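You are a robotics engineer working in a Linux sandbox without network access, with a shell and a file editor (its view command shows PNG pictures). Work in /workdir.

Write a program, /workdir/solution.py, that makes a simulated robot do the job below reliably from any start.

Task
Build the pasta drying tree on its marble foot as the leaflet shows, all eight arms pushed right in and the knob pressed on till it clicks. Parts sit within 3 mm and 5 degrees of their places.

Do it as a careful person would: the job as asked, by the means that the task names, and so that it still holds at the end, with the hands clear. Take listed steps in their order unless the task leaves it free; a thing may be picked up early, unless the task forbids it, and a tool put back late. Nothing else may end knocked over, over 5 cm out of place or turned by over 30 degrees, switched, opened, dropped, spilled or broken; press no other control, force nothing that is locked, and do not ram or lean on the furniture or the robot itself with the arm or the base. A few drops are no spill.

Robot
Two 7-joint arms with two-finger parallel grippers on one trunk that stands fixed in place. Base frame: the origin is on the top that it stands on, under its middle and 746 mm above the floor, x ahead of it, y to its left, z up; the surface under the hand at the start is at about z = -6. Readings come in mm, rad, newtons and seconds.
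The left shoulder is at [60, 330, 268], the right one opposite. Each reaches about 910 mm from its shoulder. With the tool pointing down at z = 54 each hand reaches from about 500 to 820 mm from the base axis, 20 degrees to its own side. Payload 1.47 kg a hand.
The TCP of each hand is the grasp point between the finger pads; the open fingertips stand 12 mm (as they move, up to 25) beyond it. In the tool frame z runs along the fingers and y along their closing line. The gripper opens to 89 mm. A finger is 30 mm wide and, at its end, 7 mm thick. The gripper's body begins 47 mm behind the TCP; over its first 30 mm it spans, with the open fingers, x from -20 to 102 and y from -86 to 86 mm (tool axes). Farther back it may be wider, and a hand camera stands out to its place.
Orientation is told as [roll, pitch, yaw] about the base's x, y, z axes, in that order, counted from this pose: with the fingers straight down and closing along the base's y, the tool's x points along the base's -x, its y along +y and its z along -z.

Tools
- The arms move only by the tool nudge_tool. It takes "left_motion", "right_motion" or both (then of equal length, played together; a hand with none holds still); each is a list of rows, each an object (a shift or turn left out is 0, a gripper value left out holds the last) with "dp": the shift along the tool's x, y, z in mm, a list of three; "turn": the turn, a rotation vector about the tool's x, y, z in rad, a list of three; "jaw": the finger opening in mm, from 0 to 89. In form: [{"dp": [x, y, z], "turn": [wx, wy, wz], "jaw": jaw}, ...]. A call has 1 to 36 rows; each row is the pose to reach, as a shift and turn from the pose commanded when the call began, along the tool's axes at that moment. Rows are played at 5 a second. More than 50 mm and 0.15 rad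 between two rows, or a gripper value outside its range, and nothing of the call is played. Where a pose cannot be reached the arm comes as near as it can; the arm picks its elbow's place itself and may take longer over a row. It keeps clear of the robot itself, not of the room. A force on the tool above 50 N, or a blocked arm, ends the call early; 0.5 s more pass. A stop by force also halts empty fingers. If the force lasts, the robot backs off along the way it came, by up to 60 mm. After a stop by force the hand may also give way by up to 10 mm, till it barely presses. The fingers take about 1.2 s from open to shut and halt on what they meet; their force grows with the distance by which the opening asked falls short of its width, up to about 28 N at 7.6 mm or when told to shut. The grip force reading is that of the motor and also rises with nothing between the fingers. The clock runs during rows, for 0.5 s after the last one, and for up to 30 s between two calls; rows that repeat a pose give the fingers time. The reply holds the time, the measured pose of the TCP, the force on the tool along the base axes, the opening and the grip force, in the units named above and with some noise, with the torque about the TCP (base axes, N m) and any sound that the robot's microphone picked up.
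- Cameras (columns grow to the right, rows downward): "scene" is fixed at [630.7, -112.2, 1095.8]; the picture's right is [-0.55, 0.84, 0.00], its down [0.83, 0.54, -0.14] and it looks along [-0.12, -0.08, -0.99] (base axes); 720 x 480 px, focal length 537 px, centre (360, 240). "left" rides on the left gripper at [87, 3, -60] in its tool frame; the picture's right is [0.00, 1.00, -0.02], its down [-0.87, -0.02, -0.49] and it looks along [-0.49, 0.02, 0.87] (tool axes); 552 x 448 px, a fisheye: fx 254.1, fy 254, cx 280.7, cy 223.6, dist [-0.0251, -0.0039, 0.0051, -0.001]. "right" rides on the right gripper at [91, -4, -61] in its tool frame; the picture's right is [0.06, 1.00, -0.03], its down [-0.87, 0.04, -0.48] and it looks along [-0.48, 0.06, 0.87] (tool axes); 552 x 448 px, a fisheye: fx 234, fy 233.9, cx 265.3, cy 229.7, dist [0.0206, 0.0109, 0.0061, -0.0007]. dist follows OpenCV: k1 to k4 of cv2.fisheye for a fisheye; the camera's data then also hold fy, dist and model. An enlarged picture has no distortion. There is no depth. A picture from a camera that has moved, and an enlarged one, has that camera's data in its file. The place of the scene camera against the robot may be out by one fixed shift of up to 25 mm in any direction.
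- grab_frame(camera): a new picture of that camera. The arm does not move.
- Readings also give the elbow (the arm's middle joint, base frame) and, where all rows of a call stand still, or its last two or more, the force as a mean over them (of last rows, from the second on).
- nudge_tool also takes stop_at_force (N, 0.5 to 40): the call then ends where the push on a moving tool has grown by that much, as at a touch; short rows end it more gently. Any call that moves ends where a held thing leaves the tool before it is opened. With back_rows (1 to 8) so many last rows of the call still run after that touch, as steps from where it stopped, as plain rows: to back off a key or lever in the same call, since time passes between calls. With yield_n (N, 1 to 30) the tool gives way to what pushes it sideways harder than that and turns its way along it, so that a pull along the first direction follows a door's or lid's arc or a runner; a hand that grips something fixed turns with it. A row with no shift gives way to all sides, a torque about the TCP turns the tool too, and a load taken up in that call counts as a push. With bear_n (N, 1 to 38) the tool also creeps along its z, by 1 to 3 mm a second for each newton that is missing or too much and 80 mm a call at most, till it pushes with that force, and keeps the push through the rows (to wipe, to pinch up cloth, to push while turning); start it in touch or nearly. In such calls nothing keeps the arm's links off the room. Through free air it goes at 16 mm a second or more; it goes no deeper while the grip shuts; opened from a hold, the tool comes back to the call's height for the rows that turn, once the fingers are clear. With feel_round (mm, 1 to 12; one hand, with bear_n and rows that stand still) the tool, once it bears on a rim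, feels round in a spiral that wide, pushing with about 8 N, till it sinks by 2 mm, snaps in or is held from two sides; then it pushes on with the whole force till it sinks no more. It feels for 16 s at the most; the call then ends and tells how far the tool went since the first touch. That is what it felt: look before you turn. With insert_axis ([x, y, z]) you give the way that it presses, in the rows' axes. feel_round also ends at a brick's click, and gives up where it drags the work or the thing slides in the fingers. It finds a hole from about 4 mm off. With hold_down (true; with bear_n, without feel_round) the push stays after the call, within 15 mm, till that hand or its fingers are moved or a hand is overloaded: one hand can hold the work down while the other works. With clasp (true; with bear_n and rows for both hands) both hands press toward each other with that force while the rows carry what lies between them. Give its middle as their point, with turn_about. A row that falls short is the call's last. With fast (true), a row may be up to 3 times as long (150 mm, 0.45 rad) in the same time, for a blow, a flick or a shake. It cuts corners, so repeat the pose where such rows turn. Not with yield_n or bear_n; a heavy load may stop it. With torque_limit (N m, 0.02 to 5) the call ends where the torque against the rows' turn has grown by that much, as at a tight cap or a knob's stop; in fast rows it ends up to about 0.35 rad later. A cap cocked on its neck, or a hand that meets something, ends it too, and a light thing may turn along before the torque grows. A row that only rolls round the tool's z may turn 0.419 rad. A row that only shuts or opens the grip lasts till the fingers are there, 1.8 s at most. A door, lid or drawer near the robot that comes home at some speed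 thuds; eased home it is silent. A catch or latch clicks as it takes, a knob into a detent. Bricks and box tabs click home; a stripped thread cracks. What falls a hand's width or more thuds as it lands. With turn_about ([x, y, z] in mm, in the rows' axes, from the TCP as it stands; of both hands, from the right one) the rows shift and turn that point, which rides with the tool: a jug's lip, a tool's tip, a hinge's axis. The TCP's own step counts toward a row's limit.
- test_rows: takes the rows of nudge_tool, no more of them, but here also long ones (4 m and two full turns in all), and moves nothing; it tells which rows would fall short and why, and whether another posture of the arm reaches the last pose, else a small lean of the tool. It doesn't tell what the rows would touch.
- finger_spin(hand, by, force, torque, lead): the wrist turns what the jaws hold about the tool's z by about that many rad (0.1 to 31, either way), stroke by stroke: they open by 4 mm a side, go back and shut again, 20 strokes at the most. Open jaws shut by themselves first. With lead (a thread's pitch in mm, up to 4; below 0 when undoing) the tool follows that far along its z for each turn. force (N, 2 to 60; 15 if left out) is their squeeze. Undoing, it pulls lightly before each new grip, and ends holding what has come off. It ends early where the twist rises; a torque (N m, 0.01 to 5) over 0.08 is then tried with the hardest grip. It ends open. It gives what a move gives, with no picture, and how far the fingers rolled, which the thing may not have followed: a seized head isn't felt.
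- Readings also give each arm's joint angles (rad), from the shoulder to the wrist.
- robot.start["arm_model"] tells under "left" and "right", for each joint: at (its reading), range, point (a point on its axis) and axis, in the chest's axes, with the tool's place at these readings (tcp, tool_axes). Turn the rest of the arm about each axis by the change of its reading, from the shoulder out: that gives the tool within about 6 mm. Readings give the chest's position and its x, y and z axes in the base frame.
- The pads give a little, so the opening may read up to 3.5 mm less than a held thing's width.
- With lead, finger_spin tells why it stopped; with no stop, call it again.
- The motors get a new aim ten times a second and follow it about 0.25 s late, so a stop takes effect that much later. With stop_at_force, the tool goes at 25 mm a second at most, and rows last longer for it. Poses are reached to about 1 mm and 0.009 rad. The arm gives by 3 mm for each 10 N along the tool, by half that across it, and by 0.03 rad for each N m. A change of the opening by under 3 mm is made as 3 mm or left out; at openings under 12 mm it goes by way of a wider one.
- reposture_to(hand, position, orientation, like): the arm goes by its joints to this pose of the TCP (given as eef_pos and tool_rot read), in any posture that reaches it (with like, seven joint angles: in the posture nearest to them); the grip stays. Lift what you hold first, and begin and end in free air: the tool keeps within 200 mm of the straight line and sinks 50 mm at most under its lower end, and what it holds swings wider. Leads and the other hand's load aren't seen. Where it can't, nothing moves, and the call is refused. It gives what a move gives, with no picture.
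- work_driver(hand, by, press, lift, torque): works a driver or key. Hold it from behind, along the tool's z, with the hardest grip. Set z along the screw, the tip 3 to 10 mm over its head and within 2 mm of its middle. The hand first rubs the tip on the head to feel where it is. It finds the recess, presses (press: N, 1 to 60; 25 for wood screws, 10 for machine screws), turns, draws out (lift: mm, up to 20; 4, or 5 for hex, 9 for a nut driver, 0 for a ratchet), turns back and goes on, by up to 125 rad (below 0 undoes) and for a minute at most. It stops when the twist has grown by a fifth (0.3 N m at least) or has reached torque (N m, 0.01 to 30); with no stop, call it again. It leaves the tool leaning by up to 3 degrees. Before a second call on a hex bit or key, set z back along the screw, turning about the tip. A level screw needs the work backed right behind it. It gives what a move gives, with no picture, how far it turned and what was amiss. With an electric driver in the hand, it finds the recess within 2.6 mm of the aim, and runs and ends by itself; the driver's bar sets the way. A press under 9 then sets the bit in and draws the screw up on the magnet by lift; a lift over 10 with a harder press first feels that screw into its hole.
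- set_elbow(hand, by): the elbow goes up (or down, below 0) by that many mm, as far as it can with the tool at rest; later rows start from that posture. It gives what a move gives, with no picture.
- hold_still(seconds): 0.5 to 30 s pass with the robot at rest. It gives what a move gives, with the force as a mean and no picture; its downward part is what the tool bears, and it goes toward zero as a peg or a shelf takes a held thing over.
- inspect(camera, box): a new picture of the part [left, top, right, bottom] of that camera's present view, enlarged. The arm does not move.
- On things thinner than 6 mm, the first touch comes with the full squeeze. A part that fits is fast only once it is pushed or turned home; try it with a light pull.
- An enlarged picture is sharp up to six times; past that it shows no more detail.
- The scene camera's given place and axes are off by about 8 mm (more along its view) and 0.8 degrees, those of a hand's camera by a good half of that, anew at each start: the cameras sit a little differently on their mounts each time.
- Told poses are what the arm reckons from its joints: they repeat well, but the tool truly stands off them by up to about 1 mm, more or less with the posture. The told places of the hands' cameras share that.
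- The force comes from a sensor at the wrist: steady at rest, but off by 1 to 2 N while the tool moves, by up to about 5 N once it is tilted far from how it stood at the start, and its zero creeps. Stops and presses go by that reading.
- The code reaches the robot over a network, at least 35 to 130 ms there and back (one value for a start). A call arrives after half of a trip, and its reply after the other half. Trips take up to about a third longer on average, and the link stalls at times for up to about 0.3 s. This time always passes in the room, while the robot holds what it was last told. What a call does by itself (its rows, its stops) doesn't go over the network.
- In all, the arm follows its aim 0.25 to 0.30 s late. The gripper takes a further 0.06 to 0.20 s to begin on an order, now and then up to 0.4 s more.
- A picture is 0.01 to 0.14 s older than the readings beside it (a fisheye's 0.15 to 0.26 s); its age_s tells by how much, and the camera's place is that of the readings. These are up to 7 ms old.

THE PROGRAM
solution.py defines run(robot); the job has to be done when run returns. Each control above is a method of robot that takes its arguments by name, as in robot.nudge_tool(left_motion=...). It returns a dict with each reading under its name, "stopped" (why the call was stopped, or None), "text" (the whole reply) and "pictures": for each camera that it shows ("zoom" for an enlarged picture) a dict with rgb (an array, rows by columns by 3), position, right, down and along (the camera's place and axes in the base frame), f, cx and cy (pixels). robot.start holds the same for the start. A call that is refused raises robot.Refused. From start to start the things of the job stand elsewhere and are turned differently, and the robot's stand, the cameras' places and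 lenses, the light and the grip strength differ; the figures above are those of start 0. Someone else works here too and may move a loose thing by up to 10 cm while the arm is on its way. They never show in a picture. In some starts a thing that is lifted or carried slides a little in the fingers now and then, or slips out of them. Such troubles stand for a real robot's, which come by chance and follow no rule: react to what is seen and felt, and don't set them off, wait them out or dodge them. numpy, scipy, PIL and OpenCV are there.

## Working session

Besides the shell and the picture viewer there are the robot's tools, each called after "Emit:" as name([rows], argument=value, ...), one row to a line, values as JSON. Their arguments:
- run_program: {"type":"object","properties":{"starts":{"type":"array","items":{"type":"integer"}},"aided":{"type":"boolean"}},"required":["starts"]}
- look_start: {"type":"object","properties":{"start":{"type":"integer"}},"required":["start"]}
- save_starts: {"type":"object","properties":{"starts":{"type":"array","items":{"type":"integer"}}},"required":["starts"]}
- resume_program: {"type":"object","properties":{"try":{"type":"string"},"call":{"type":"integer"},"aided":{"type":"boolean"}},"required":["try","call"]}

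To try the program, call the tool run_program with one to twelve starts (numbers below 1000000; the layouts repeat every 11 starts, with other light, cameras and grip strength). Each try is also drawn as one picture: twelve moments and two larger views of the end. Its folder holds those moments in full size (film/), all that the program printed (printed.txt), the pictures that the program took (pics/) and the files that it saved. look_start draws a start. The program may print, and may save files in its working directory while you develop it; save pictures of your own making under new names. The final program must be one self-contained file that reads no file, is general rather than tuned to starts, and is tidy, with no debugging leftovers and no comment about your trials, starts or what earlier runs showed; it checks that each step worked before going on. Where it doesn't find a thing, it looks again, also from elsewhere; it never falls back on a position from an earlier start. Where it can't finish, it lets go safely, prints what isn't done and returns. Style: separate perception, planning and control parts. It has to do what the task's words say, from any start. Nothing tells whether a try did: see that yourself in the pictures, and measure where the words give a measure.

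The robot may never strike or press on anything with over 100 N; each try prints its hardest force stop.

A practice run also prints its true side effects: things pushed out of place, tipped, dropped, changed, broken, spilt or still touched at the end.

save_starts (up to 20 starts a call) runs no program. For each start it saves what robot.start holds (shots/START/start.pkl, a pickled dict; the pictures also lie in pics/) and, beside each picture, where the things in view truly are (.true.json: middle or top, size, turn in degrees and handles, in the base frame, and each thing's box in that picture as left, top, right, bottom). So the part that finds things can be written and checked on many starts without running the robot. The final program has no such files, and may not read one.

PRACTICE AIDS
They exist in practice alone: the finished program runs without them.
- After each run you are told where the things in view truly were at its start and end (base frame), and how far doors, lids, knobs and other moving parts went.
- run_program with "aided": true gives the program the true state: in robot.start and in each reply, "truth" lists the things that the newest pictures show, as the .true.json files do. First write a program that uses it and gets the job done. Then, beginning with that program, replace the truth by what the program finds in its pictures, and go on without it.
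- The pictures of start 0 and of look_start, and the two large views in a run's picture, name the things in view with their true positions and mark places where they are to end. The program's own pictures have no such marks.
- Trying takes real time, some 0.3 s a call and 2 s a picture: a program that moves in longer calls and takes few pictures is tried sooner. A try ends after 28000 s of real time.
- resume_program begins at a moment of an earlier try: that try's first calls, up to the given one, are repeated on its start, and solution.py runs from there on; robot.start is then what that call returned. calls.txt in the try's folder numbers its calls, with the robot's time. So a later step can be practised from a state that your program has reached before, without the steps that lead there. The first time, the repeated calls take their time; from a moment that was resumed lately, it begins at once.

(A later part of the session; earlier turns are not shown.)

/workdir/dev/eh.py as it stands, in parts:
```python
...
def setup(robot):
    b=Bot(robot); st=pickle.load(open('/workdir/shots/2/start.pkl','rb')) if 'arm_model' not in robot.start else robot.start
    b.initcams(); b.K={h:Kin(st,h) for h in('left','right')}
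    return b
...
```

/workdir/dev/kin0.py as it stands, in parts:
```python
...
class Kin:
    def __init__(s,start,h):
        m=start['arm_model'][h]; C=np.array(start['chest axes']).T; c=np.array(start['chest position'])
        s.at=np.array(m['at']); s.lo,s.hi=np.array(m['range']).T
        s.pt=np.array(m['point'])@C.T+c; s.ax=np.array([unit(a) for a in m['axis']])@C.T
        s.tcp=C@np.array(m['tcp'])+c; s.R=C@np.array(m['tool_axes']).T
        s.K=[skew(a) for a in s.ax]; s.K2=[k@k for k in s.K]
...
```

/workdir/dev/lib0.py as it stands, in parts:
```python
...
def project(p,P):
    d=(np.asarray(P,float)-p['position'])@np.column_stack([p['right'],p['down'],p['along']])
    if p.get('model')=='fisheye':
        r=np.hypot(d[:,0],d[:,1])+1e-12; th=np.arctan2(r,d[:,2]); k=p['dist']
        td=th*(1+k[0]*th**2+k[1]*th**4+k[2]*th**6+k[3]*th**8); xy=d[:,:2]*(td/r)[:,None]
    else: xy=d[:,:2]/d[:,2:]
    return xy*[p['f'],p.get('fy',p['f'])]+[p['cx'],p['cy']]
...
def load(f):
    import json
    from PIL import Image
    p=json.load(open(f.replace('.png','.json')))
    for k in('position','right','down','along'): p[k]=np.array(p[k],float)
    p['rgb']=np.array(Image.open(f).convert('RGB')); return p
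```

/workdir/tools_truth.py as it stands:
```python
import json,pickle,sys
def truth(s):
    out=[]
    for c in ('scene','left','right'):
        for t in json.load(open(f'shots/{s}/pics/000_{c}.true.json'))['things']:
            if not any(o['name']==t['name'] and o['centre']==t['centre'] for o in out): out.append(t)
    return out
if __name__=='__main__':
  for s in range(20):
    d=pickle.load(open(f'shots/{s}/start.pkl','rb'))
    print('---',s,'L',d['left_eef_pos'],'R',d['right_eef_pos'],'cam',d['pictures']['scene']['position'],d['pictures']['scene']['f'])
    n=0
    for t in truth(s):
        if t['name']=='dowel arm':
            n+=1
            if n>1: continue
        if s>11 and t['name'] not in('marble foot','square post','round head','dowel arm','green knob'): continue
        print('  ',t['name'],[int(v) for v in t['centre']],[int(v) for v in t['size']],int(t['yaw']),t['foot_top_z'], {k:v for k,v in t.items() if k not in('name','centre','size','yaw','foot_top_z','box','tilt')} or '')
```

View /workdir/pics/a.png

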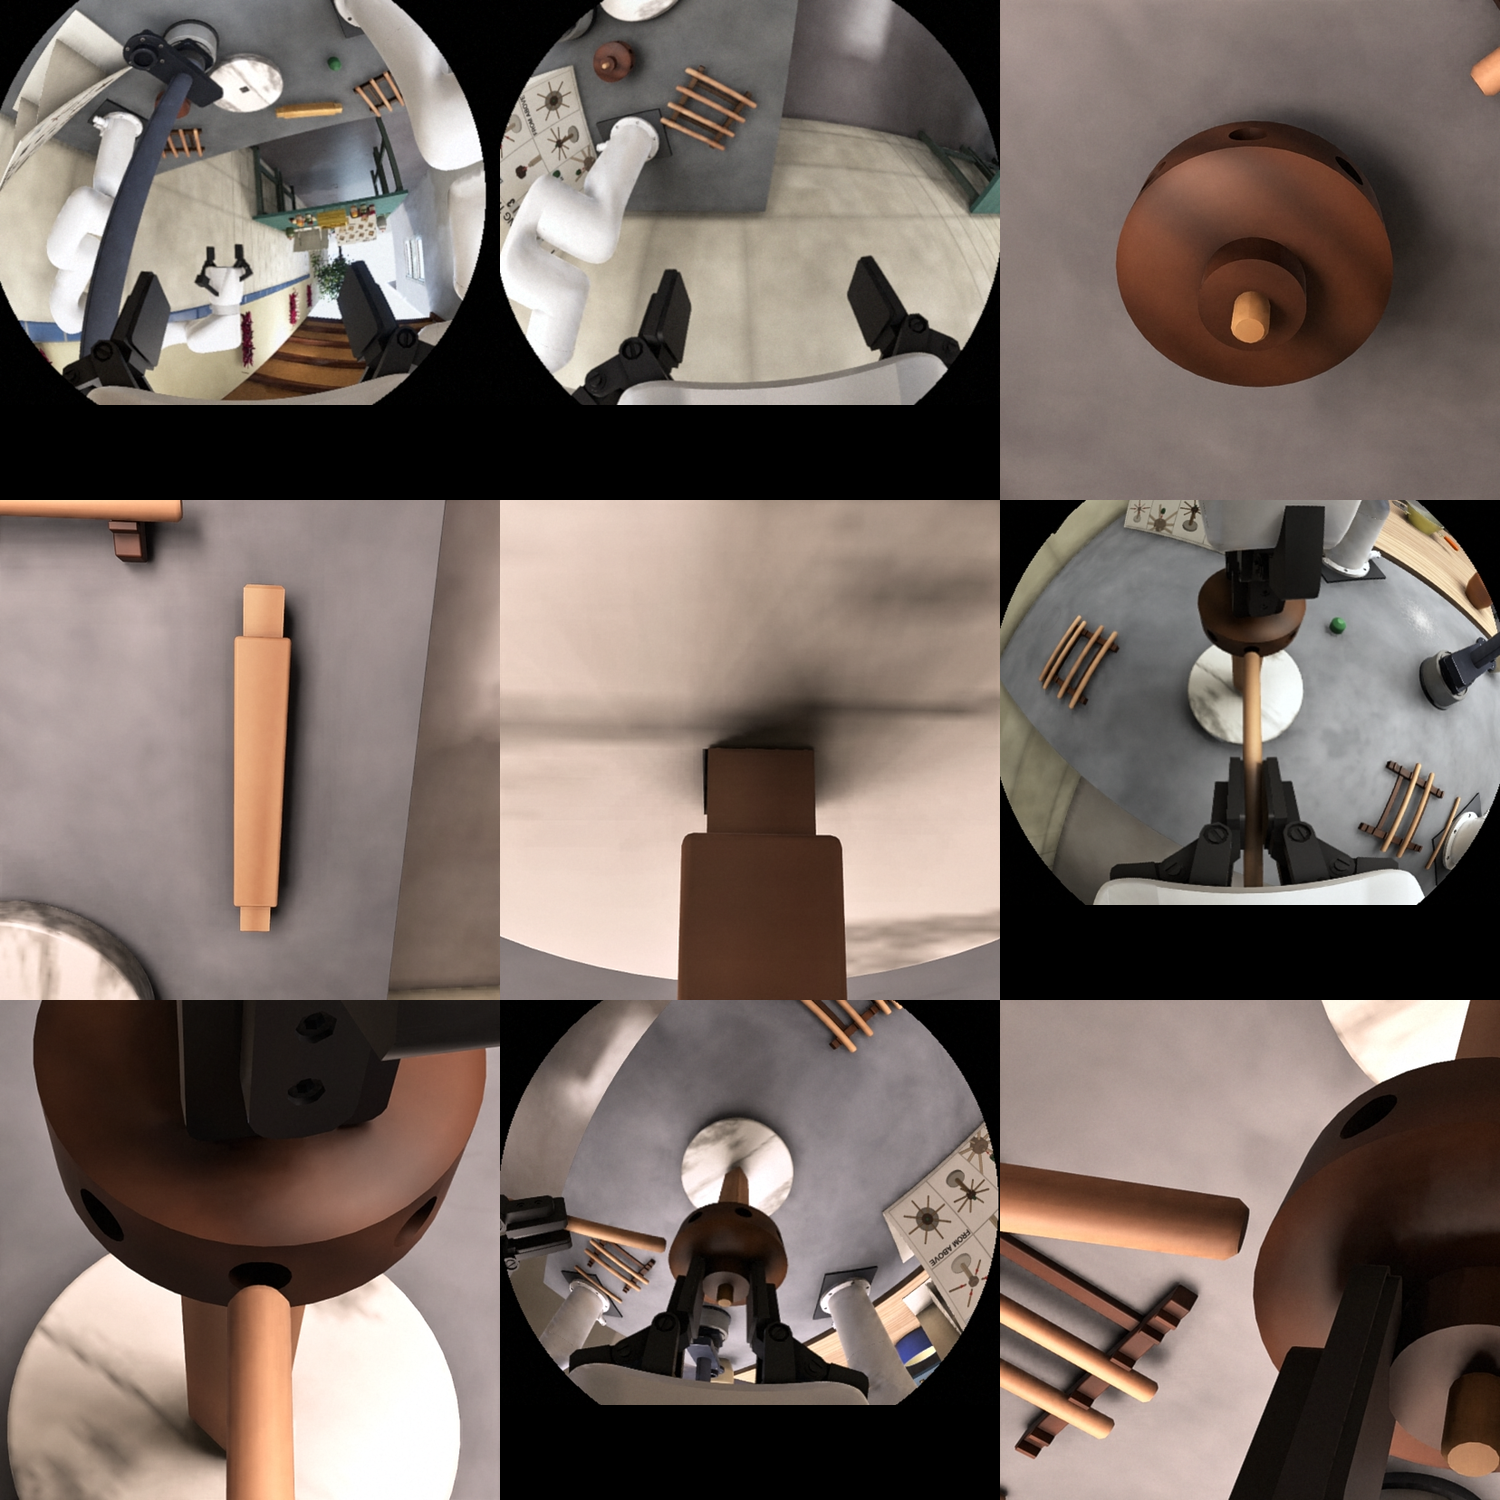

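```bash
cd /workdir; cat > src/a_geometry.py <<'EOF'
"""Builds the pasta drying tree: post, head, four arms along the post's faces, four between, knob.

Lengths are in mm, angles in rad, forces in N. Poses are 4 x 4 matrices in the base frame.
"""
import itertools
from dataclasses import dataclass

import cv2
import numpy as np
from scipy.ndimage import map_coordinates
from scipy.optimize import least_squares
from scipy.sparse.csgraph import dijkstra
from scipy.spatial import ConvexHull
from scipy.spatial.transform import Rotation

# ======================================================================================
# The kit, at its nominal size. A part's z runs along its axis.
# ======================================================================================

DEG = np.pi / 180
FOOT_RADIUS, FOOT_HEIGHT, FOOT_HOLE = 85.0, 26.0, 18.6      # origin: middle of the top face
POST_LENGTH, POST_WIDTH = 180.0, 26.0                       # origin: middle
TENON_LENGTH, TENON_WIDTH = 20.0, 18.0
DISC_RADIUS, DISC_TOP = 40.0, 53.0                          # head; origin: middle of its underside
NECK_RADIUS, NECK_TOP = 15.0, 66.0
PEG_RADIUS, PEG_TOP = 5.0, 77.0
HOLE_HEIGHT, HOLE_DEPTH, HOLE_RADIUS, HOLE_RISE = 40.0, 20.0, 5.65, 8 * DEG
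DOWEL_LENGTH, DOWEL_RADIUS = 160.0, 5.5                     # origin: middle; z away from the head
KNOB_RADIUS, KNOB_HEIGHT = 14.0, 29.0                       # origin: middle of its underside
REST_HEIGHT = 17.0                                          # a dowel's axis over the table, on a rest

# ======================================================================================
# Geometry
# ======================================================================================

X, Y, UP = np.eye(3)


def unit(v):
    return v / np.linalg.norm(v, axis=-1, keepdims=True)


def heading(angle):
    return np.array([np.cos(angle), np.sin(angle), 0.0])


def bearing(v):
    return np.arctan2(v[..., 1], v[..., 0])


def wrap(angle, period=2 * np.pi):
    return (angle + period / 2) % period - period / 2


def pose(place=(0, 0, 0), turn=(0, 0, 0)):
    """The pose with this origin, turned by this rotation vector."""
    out = np.eye(4)
    out[:3, :3] = cv2.Rodrigues(np.array(turn, float))[0]
    out[:3, 3] = place
    return out


def pose_along(place, axis):
    """The pose with this origin and z axis, and its y level."""
    return pose(place, UP * bearing(axis)) @ pose(turn=Y * np.arccos(unit(axis)[2]))


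def inverse(T):
    return np.linalg.inv(T)


def origin(T):
    return T[..., :3, 3]


def axis(T, k=2):
    return T[..., :3, k]


def turn_of(T):
    return Rotation.from_matrix(T[:3, :3]).as_rotvec()


def apply(T, points):
    return np.asarray(points, float) @ T[:3, :3].T + T[:3, 3]


def shifted(T, by):
    return pose(by) @ T


def turned(T, about, angle):
    """T, turned round the upright line through a point."""
    return pose(about, UP * angle) @ pose(-about) @ T


def tool_pose(place, azimuth, lean=0.0, roll=0.0):
    """Fingers down, the camera toward azimuth; lean tips the wrist to the camera's side."""
    return (pose(place, UP * azimuth) @ pose(turn=X * (np.pi + roll))
            @ pose(turn=-Y * lean))


def backed(T, distance):
    """A tool pose drawn back along its fingers."""
    return T @ pose([0, 0, -distance])


class World:
    """What is known of the table and the parts."""

    def __init__(self):
        self.table = -6.0
        self.scale = 1.0
        self.foot = None
        self.loose = {"post": [], "head": [], "dowel": [], "knob": []}
        self.outline = []           # points of the table on which things have been seen to lie
        self.post_stands = False
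        self.head = None            # once it is on the post; its x lies along a face of the post
        self.filled = set()

    def seat(self, hole, head=None):
        """The pose of a dowel that is home in this hole of the head."""
        head = self.head if head is None else head
        mouth = pose(np.array([DISC_RADIUS, 0, HOLE_HEIGHT]) * self.scale, Y * (np.pi / 2 - HOLE_RISE))
        out = (DOWEL_LENGTH / 2 - HOLE_DEPTH) * self.scale
        return head @ pose(turn=UP * hole * np.pi / 4) @ mouth @ pose(UP * out)

    def on_axis(self, part, height):
        """The point on a part's axis at this nominal height."""
        return apply(part, UP * height * self.scale)


class Setback(Exception):
    """A step did not work; it may be tried again."""

EOF
cat > src/c_planning.py <<'EOF'

# ======================================================================================
# Planning
# ======================================================================================

# Balls that cover an arm which points straight up: link, x and y from its base axis, z, radius.
ARM_BALLS = np.array([
    (0, 0, 0, 30, 60), (0, 0, 0, 100, 52), (1, 0, 0, 160, 52), (1, 0, 0, 215, 52),
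    (1, 0, 0, 268, 54), (2, 0, 85, 268, 54), (2, 0, 85, 335, 42), (2, 0, 50, 385, 46),
    (2, 0, 10, 425, 48), (2, 0, 0, 470, 48), (3, 15, 0, 515, 48), (3, 52, 0, 561, 50),
    (4, 52, -72, 561, 48), (4, 20, -68, 610, 42), (4, -10, -38, 660, 44), (4, -25, -5, 705, 44),
    (5, -25, 0, 750, 44), (5, -25, 30, 795, 42), (5, -25, 68, 845, 32), (5, -25, 58, 903, 44),
    (6, -25, 0, 903, 48), (6, -65, 0, 908, 42), (6, -101, 0, 908, 44), (6, -101, 0, 950, 42),
    (7, -101, 0, 995, 42)], float)
COLUMN_BALLS, UPPER_ARM_BALLS, WRIST_BALL = 5, 10, 19
# The robot's camera mast, as rods: one end, the other end, radius.
MAST = np.array([(0, 0, 0, 0, 0, 60, 52), (-95, 0, 92, 62, 0, 92, 48), (-4, 0, 112, -46, 0, 256, 30),
                 (-46, 0, 256, -85, 0, 447, 42), (-85, 0, 447, -85, 0, 800, 52)], float)
FINGERTIP = 24.5            # beyond the TCP, with the fingers nearly shut
CLUTTER = 28.0              # height of the things that lie about on the table
HEADROOM = 290.0            # above this, things that stand beside the work are out of the way
MARGIN, AMPLE = 10.0, 40.0  # least clearance, and one beyond which more is of no use
SWINGS = (0.0, 0.6, -0.6, 1.2, -1.2)


class ArmModel:
    """Kinematics and shape of one arm. Postures come in rows of seven joint angles."""

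    def __init__(self, start, hand, camera):
        model = start["arm_model"][hand]
        chest = np.eye(4)
        chest[:3, :3], chest[:3, 3] = np.array(start["chest axes"]).T, start["chest position"]
        self.at = np.array(model["at"], float)
        self.low, self.high = np.array(model["range"], float).T
        self.points = apply(chest, model["point"])
        self.axes = unit(np.array(model["axis"], float)) @ chest[:3, :3].T
        self.twists = np.zeros((7, 4, 4))
        for twist, point, direction in zip(self.twists, self.points, self.axes):
            twist[:3, :3] = np.cross(np.eye(3), direction)
            twist[:3, 3] = np.cross(point, direction)
        self.tool_at = chest @ pose(model["tcp"], Rotation.from_matrix(np.array(model["tool_axes"]).T).as_rotvec())
        self.base = self.points[0] * [1, 1, 0]
        self.sense = np.sign(self.axes[0, 2])
        self.camera = camera
        upright = self.links(np.zeros((1, 7)))[0]
        self.tool_upright = upright[7] @ self.tool_at
        self.ball_links = ARM_BALLS[:, 0].astype(int)
        self.ball_places = np.array([np.r_[apply(inverse(upright[link]), ball[1:4] + self.base), 1]
                                     for link, ball in zip(self.ball_links, ARM_BALLS)])

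    def links(self, Q):
        change = (Q - self.at)[:, :, None, None]
        steps = np.eye(4) + np.sin(change) * self.twists + (1 - np.cos(change)) * (self.twists @ self.twists)
        frames = [np.broadcast_to(np.eye(4), (len(Q), 4, 4))]
        for k in range(7):
            frames.append(frames[-1] @ steps[:, k])
        return np.stack(frames, 1)

    def tool(self, Q):
        return self.links(Q)[:, 7] @ self.tool_at

    def follow(self, goals, Q, keep_swing=False, rounds=14):
        """The postures in which the arm ends if it goes to the goals by the least joint motion,
        and whether it gets there."""
        Q = np.array(Q, float)
        for _ in range(rounds):
            links = self.links(Q)
            tool = links[:, 7] @ self.tool_at
            twist = np.cross(tool[:, :3, :3], goals[:, :3, :3], axis=1).sum(2) / 2
            error = np.hstack([(origin(goals) - origin(tool)) / 300, twist])
            if np.abs(error).max() < 1e-4:
                break
            axes = np.einsum("nkij,kj->nki", links[:, :7, :3, :3], self.axes)
            points = np.einsum("nkij,kj->nki", links[:, :7, :3, :3], self.points) + origin(links[:, :7])
            rates = np.concatenate([np.cross(axes, origin(tool)[:, None] - points) / 300, axes], 2)
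            if keep_swing:
                rates[:, 2] = 0
            gram = rates.transpose(0, 2, 1) @ rates + 1e-3 * np.eye(6)
            step = (rates @ np.linalg.solve(gram, error[..., None]))[..., 0]
            Q += step / np.maximum(1, np.abs(step).max(1, keepdims=True) / 0.4)
        facing = np.einsum("nij,nij->n", tool[:, :3, :3], goals[:, :3, :3]) > 2.9
        return Q, facing & (np.abs(error).max(1) < 2e-3)

    def solve(self, goals, swing):
        """Elbow-up postures for the goals, with the upper arm rolled by swing."""
        wrist = origin(goals) - 247 * axis(goals) - self.points[1]
        out = np.maximum(np.hypot(wrist[:, 0], wrist[:, 1]) - 76, 40)
        span = np.clip(np.hypot(out, wrist[:, 2]), 150, 635)
        upper, lower = 298.0, 351.0
        Q = np.zeros((len(goals), 7))
        Q[:, 1] = (np.arctan2(out, wrist[:, 2]) - 0.18
                   - np.arccos((upper ** 2 + span ** 2 - lower ** 2) / (2 * upper * span)))
        Q[:, 3] = 0.40 + np.arccos((span ** 2 - upper ** 2 - lower ** 2) / (2 * upper * lower))
        Q[:, 0], Q[:, 2] = self.sense * (bearing(wrist) - 0.8 * swing), self.sense * swing
        rest = (np.linalg.inv(self.links(Q)[:, 7] @ self.tool_at @ inverse(self.tool_upright))
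                @ goals @ inverse(self.tool_upright))
        Q[:, 4] = self.sense * np.arctan2(rest[:, 1, 2], rest[:, 0, 2])
        Q[:, 5] = np.arccos(np.clip(rest[:, 2, 2], -1, 1))
        Q[:, 6] = self.sense * np.arctan2(rest[:, 2, 1], -rest[:, 2, 0])
        Q, reached = self.follow(goals, Q, keep_swing=True)
        Q[:, ::2] = wrap(Q[:, ::2])
        return Q, reached

    def freedom(self, Q):
        """How far the joints are from their stops, a stretched elbow and a straight wrist."""
        stops = np.minimum(Q - self.low, self.high - Q).min(1)
        return np.minimum(stops, np.minimum(Q[:, 3] - 0.6, np.abs(Q[:, 5]) - 0.1))

    def balls(self, Q, jaw, load=(), fingers=True):
        """Centres (for each posture) and radii of balls that cover the arm, the hand and its load."""
        body = origin(self.camera) - 22 * axis(self.camera)
        hand = [(-42, 0, -100, 26), (*body, 26), (62, 0, -112, 22)]
        for side in (-1, 1):
            hand += [(0, 22 * side, -74, 33), (0, 20 * side, -105, 37), (0, 16 * side, -135, 38),
                     (0, side * (38 + 0.38 * jaw), -45 - 0.28 * jaw, 18), (0, side * (jaw / 2 + 6), -25, 17)]
        if fingers:
            hand += [(0, side * (jaw / 2 + 4), z, 16) for side in (-1, 1) for z in (-5, 12)]
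        hand = np.array(hand + list(load), float)
        links = self.links(Q)
        on_arm = np.einsum("nkij,kj->nki", links[:, self.ball_links, :3], self.ball_places)
        tool = links[:, 7] @ self.tool_at
        on_hand = np.einsum("nij,kj->nki", tool[:, :3, :3], hand[:, :3]) + origin(tool)[:, None]
        return np.concatenate([on_arm, on_hand], 1), np.r_[ARM_BALLS[:, 4], hand[:, 3]]


def rod_gaps(centres, radii, rods):
    """For each posture, the least gap between its balls and the rods."""
    start, along = rods[:, :3], rods[:, 3:6] - rods[:, :3]
    points = centres.reshape(-1, 3)
    length = (along ** 2).sum(1) + 1e-9
    onto = points @ along.T - (start * along).sum(1)
    share = np.clip(onto / length, 0, 1)
    square = (points ** 2).sum(1)[:, None] - 2 * points @ start.T + (start ** 2).sum(1)
    gaps = np.sqrt(np.maximum(square - share * (2 * onto - share * length), 0)) - rods[:, 6]
    return (gaps.min(1).reshape(centres.shape[:2]) - radii).min(1)


def load_balls(kind, held, scale):
    """Balls in the tool's frame that cover a part with the pose `held` in that frame."""
    shape = {"post": [(z, 20) for z in range(-75, 76, 25)], "dowel": [(z, 10) for z in range(-72, 73, 16)],
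             "head": [(15, 22), (40, 42)], "knob": [(14, 19)]}[kind]
    return [(*apply(held, UP * z * scale), radius * scale) for z, radius in shape]


@dataclass
class Choice:
    """A way to do something: the hand, its tool poses in turn, the posture for each, and a mark."""
    mark: float
    hand: str = None
    poses: np.ndarray = None
    postures: np.ndarray = None
    option: object = None


def best(choices):
    return max(choices, key=lambda choice: choice.mark, default=Choice(-np.inf))


class Planner:
    """Chooses postures and paths that keep clear of the robot, the tree and the room."""

    def __init__(self, world, arms):
        self.world, self.arms = world, arms
        self.random = np.random.default_rng(0)
        self.rest = {}
        for hand, arm in arms.items():
            place = arm.base + [265, 0.1 * arm.base[1], 345]
            self.rest[hand] = arm.solve(tool_pose(place, 0)[None], 0.0)[0][0]

    def obstacles(self, without=None):
        world, s = self.world, self.world.scale
        rods = list(MAST)
        if without != "head":
            rods += [(*world.on_axis(head, 30), *world.on_axis(head, 42), 42 * s) for head in world.loose["head"]]
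        if world.post_stands and without != "tree":
            rods.append((*origin(world.foot), *world.on_axis(world.foot, 150), 19 * s))
        if world.head is not None and without != "tree":
            rods.append((*world.on_axis(world.head, 36), *world.on_axis(world.head, 42), 42 * s))
            for hole in world.filled:
                dowel = world.seat(hole)
                rods.append((*world.on_axis(dowel, -60), *world.on_axis(dowel, 78), 8 * s))
        return np.array(rods)

    def arm_rods(self, hand, posture, jaw=40.0, load=()):
        centres, radii = self.arms[hand].balls(posture[None], jaw, load)
        return np.column_stack([centres[0], centres[0], radii])

    def room_gaps(self, centres, radii):
        """Only the space over and just around the parts counts as free. It widens with height."""
        bases = [arm.base[:2] + 50 * heading(a)[:2] for arm in self.arms.values() for a in np.arange(6)]
        parked = [origin(arm.tool(self.rest[hand][None]))[0, :2] for hand, arm in self.arms.items()]
        height = centres[..., 2] - self.world.table

        def beyond(points):
            faces = ConvexHull(points).equations
            return (centres[..., :2] @ faces[:, :2].T + faces[:, 2]).max(-1) + radii

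        low = np.minimum(90 + 0.45 * height, 185) - beyond(bases + self.world.outline)
        high = np.minimum(185 - beyond(bases + parked + self.world.outline), height - radii - HEADROOM + MARGIN)
        return np.maximum(low, high).min(1)

    def clearance(self, hand, Q, rods, jaw, load=(), fingers=True):
        centres, radii = self.arms[hand].balls(Q, jaw, load, fingers)
        own = np.linalg.norm(centres[:, WRIST_BALL:, None] - centres[:, None, :UPPER_ARM_BALLS], axis=-1)
        own = (own - radii[WRIST_BALL:, None] - radii[:UPPER_ARM_BALLS]).min((1, 2))
        centres, radii = centres[:, COLUMN_BALLS:], radii[COLUMN_BALLS:]
        table = (centres[..., 2] - radii).min(1) - self.world.table - CLUTTER
        return np.min([own, rod_gaps(centres, radii, rods), MARGIN + 4 * table,
                       MARGIN + 2 * (self.room_gaps(centres, radii) - MARGIN)], 0)

    def rate(self, hand, options, jaw, rods=None, without=None, swings=SWINGS):
        """Marks for options, each (tool poses in turn, cost, tag). A mark below 0 rules one out."""
        arm = self.arms[hand]
        if rods is None:
            rods = self.arm_rods(OTHER[hand], self.rest[OTHER[hand]])
        rods = np.vstack([self.obstacles(without), rods])
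        poses = np.repeat(np.array([option[0] for option in options]), len(swings), 0)
        swing = np.tile(swings, len(options))
        postures = np.zeros(poses.shape[:2] + (7,))
        room = np.full(len(poses), AMPLE)
        alive = np.arange(len(poses))
        for k in range(poses.shape[1]):
            Q, reached = (arm.follow(poses[alive, k], postures[alive, k - 1]) if k
                          else arm.solve(poses[:, 0], swing))
            postures[alive, k] = Q
            gap = np.minimum(self.clearance(hand, Q, rods, jaw, fingers=False), 130 * arm.freedom(Q))
            room[alive] = np.where(reached, np.minimum(room[alive], gap), -np.inf)
            alive = alive[room[alive] >= MARGIN]
            if not len(alive):
                break
        cost = np.repeat([option[1] for option in options], len(swings)) + 6 * np.abs(swing)
        marks = np.where(room >= MARGIN, 100 + room - cost - np.abs(postures[:, 0, 6]), -np.inf)
        picks = marks.reshape(len(options), -1).argmax(1) + len(swings) * np.arange(len(options))
        return [Choice(marks[n], hand, poses[n], postures[n], option[2]) for n, option in zip(picks, options)]

    def path(self, hand, start, goal, rods, jaw, load=()):
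        """Postures that lead from start to goal, along straight lines in joint space."""
        arm = self.arms[hand]
        rods = np.vstack([self.obstacles(), rods])
        nodes = np.array([start, goal])
        gaps = self.clearance(hand, nodes, rods, jaw, load)
        weights = np.array([1, 1, 0.8, 0.8, 0.5, 0.5, 0.2])

        def passable(a, b, margin):
            count = int(np.abs((nodes[a] - nodes[b]) * weights).sum() / 0.035) + 3
            least = min(margin, gaps[a] - 3, gaps[b] - 3)
            return self.clearance(hand, np.linspace(nodes[a], nodes[b], count), rods, jaw, load).min() >= least

        if passable(0, 1, 2 * MARGIN):
            return [goal]
        for margin, spread in ((2 * MARGIN, 60), (MARGIN, 100), (MARGIN, 160)):
            between = np.clip(self.random.uniform(-0.4, 1.4, (160, 1)), 0, 1)
            seeds = start + between * (goal - start)
            seeds[::3, 6] = self.random.uniform(*sorted([start[6], goal[6]]), len(seeds[::3]))
            tools = arm.tool(seeds)
            tools[:, :2, 3] += self.random.normal(0, spread, (160, 2)) * self.random.uniform(0, 1, (160, 1))
            tools[:, 2, 3] += (400 - tools[:, 2, 3]) * self.random.uniform(0, 1, 160)
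            vias = np.vstack([arm.follow(tools, seeds, rounds=5)[0], self.rest[hand]])
            via_gaps = self.clearance(hand, vias, rods, jaw, load)
            good = (via_gaps > margin + 3) & (arm.freedom(vias) > 0.05)
            nodes, gaps = np.vstack([nodes[:2], vias[good]]), np.r_[gaps[:2], via_gaps[good]]
            lengths = np.linalg.norm((nodes[:, None] - nodes) * weights, axis=-1) + 0.15
            checked = set()
            for _ in range(500):
                before = dijkstra(lengths, indices=0, return_predecessors=True)[1]
                if before[1] < 0:
                    break
                route = [1]
                while route[0]:
                    route.insert(0, before[route[0]])
                for a, b in zip(route, route[1:]):
                    if (a, b) not in checked and not passable(a, b, margin):
                        lengths[a, b] = lengths[b, a] = np.inf
                        break
                    checked.add((a, b))
                else:
                    return list(nodes[route[1:]])
        raise Setback(f"the {hand} arm has no free way")


OTHER = {"left": "right", "right": "left"}
EOF
cat > dev/study.py <<'EOF'
import pickle,time,sys
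exec(open('src/a_geometry.py').read()); exec(open('src/c_planning.py').read())
from tools_truth import truth
np.set_printoptions(precision=2,suppress=True,linewidth=200)
def told(st,h):
    T=np.eye(4); T[:3,:3]=Rotation.from_euler('xyz',st[h+'_tool_rot']).as_matrix()@np.diag([-1.,1,-1]); T[:3,3]=st[h+'_eef_pos']; return T
def cam(st,h):
    p=st['pictures'][h]; C=np.eye(4); C[:3]=np.column_stack([p['right'],p['down'],p['along'],p['position']]); return inverse(told(st,h))@C
def setup(s):
    st=pickle.load(open(f'shots/{s}/start.pkl','rb')); T=truth(s)
    if s+11<20:
        for t in truth(s+11):
            if not any(o['name']==t['name'] and np.hypot(*(np.array(o['centre'])-t['centre'])[:2])<15 for o in T): T.append(t)
    w=World(); f=[t for t in T if t['name']=='marble foot'][0]; w.scale=f['size'][0]/170; w.table=f['foot_top_z'][0]
    for t in T:
        c=np.array(t['centre']); y=t['yaw']*DEG; n=t['name']
        if n=='marble foot': w.foot=pose([*c[:2],w.table+26*w.scale],UP*y); w.outline+=[(c+80*heading(a))[:2] for a in range(6)]
        if n=='square post': w.loose['post'].append(pose_along([*c[:2],w.table+13*w.scale],heading(y+np.pi/2*POSTOFF))); 
        if n=='dowel arm': w.loose['dowel'].append(pose_along([*c[:2],w.table+17*w.scale],heading(y+np.pi/2*DOWOFF)))
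        if n=='round head': w.loose['head'].append(pose([*c[:2],w.table],UP*y)); w.outline.append(c[:2])
        if n=='green knob': w.loose['knob'].append(pose([*c[:2],w.table])); w.outline.append(c[:2])
    for p in w.loose['post']+w.loose['dowel']: w.outline+=[w.on_axis(p,z)[:2] for z in(-80,80)]
    arms={h:ArmModel(st,h,cam(st,h)) for h in OTHER}
    return st,w,Planner(w,arms)
POSTOFF=0;DOWOFF=0
if __name__=='__main__':
    st,w,pl=setup(0)
    for h in OTHER:
        q=np.array([st[h+'_joint angles']]); print(pl.arms[h].tool(q)[0]-told(st,h), pl.rest[h], pl.arms[h].solve(told(st,h)[None],0.))
    exec(open('dev/lib0.py').read().split('def project')[1].join(['def project','']))
    p=st['pictures']['scene']
    for k in('post','dowel'):
        print(k,project(p,[w.on_axis(w.loose[k][0],z) for z in(-80,80)]))
EOF
python3 dev/study.py; grep -n "yaw" dev/e*.py | head
```

```text
[[ 0.   -0.    0.    0.1 ]
 [-0.   -0.   -0.   -0.06]
 [-0.   -0.    0.    0.64]
 [ 0.    0.    0.    0.  ]] [-0.12 -0.72  0.    2.32  0.    1.54 -0.12] (array([[ 0.85,  0.07,  0.  ,  1.78,  0.  ,  1.29, -2.29]]), array([ True]))
[[ 0.   -0.   -0.   -0.12]
 [-0.   -0.    0.   -0.17]
 [ 0.    0.    0.   -0.26]
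 [ 0.    0.    0.    0.  ]] [-0.12 -0.72  0.    2.32  0.    1.54 -0.12] (array([[-0.24, -0.23,  0.  ,  2.01,  0.  ,  1.36,  2.9 ]]), array([ True]))
post [[438.72 272.77]
 [393.06 213.23]]
dowel [[317.61 310.51]
 [273.24 249.61]]
dev/eh.py:14:        if any(n in t['name'] for n in names) or t['centre'][2]>40 and t['name']!='leaflet': print('   T',t['name'],t['centre'],t['yaw'],t['tilt'],t['foot_top_z'])
```

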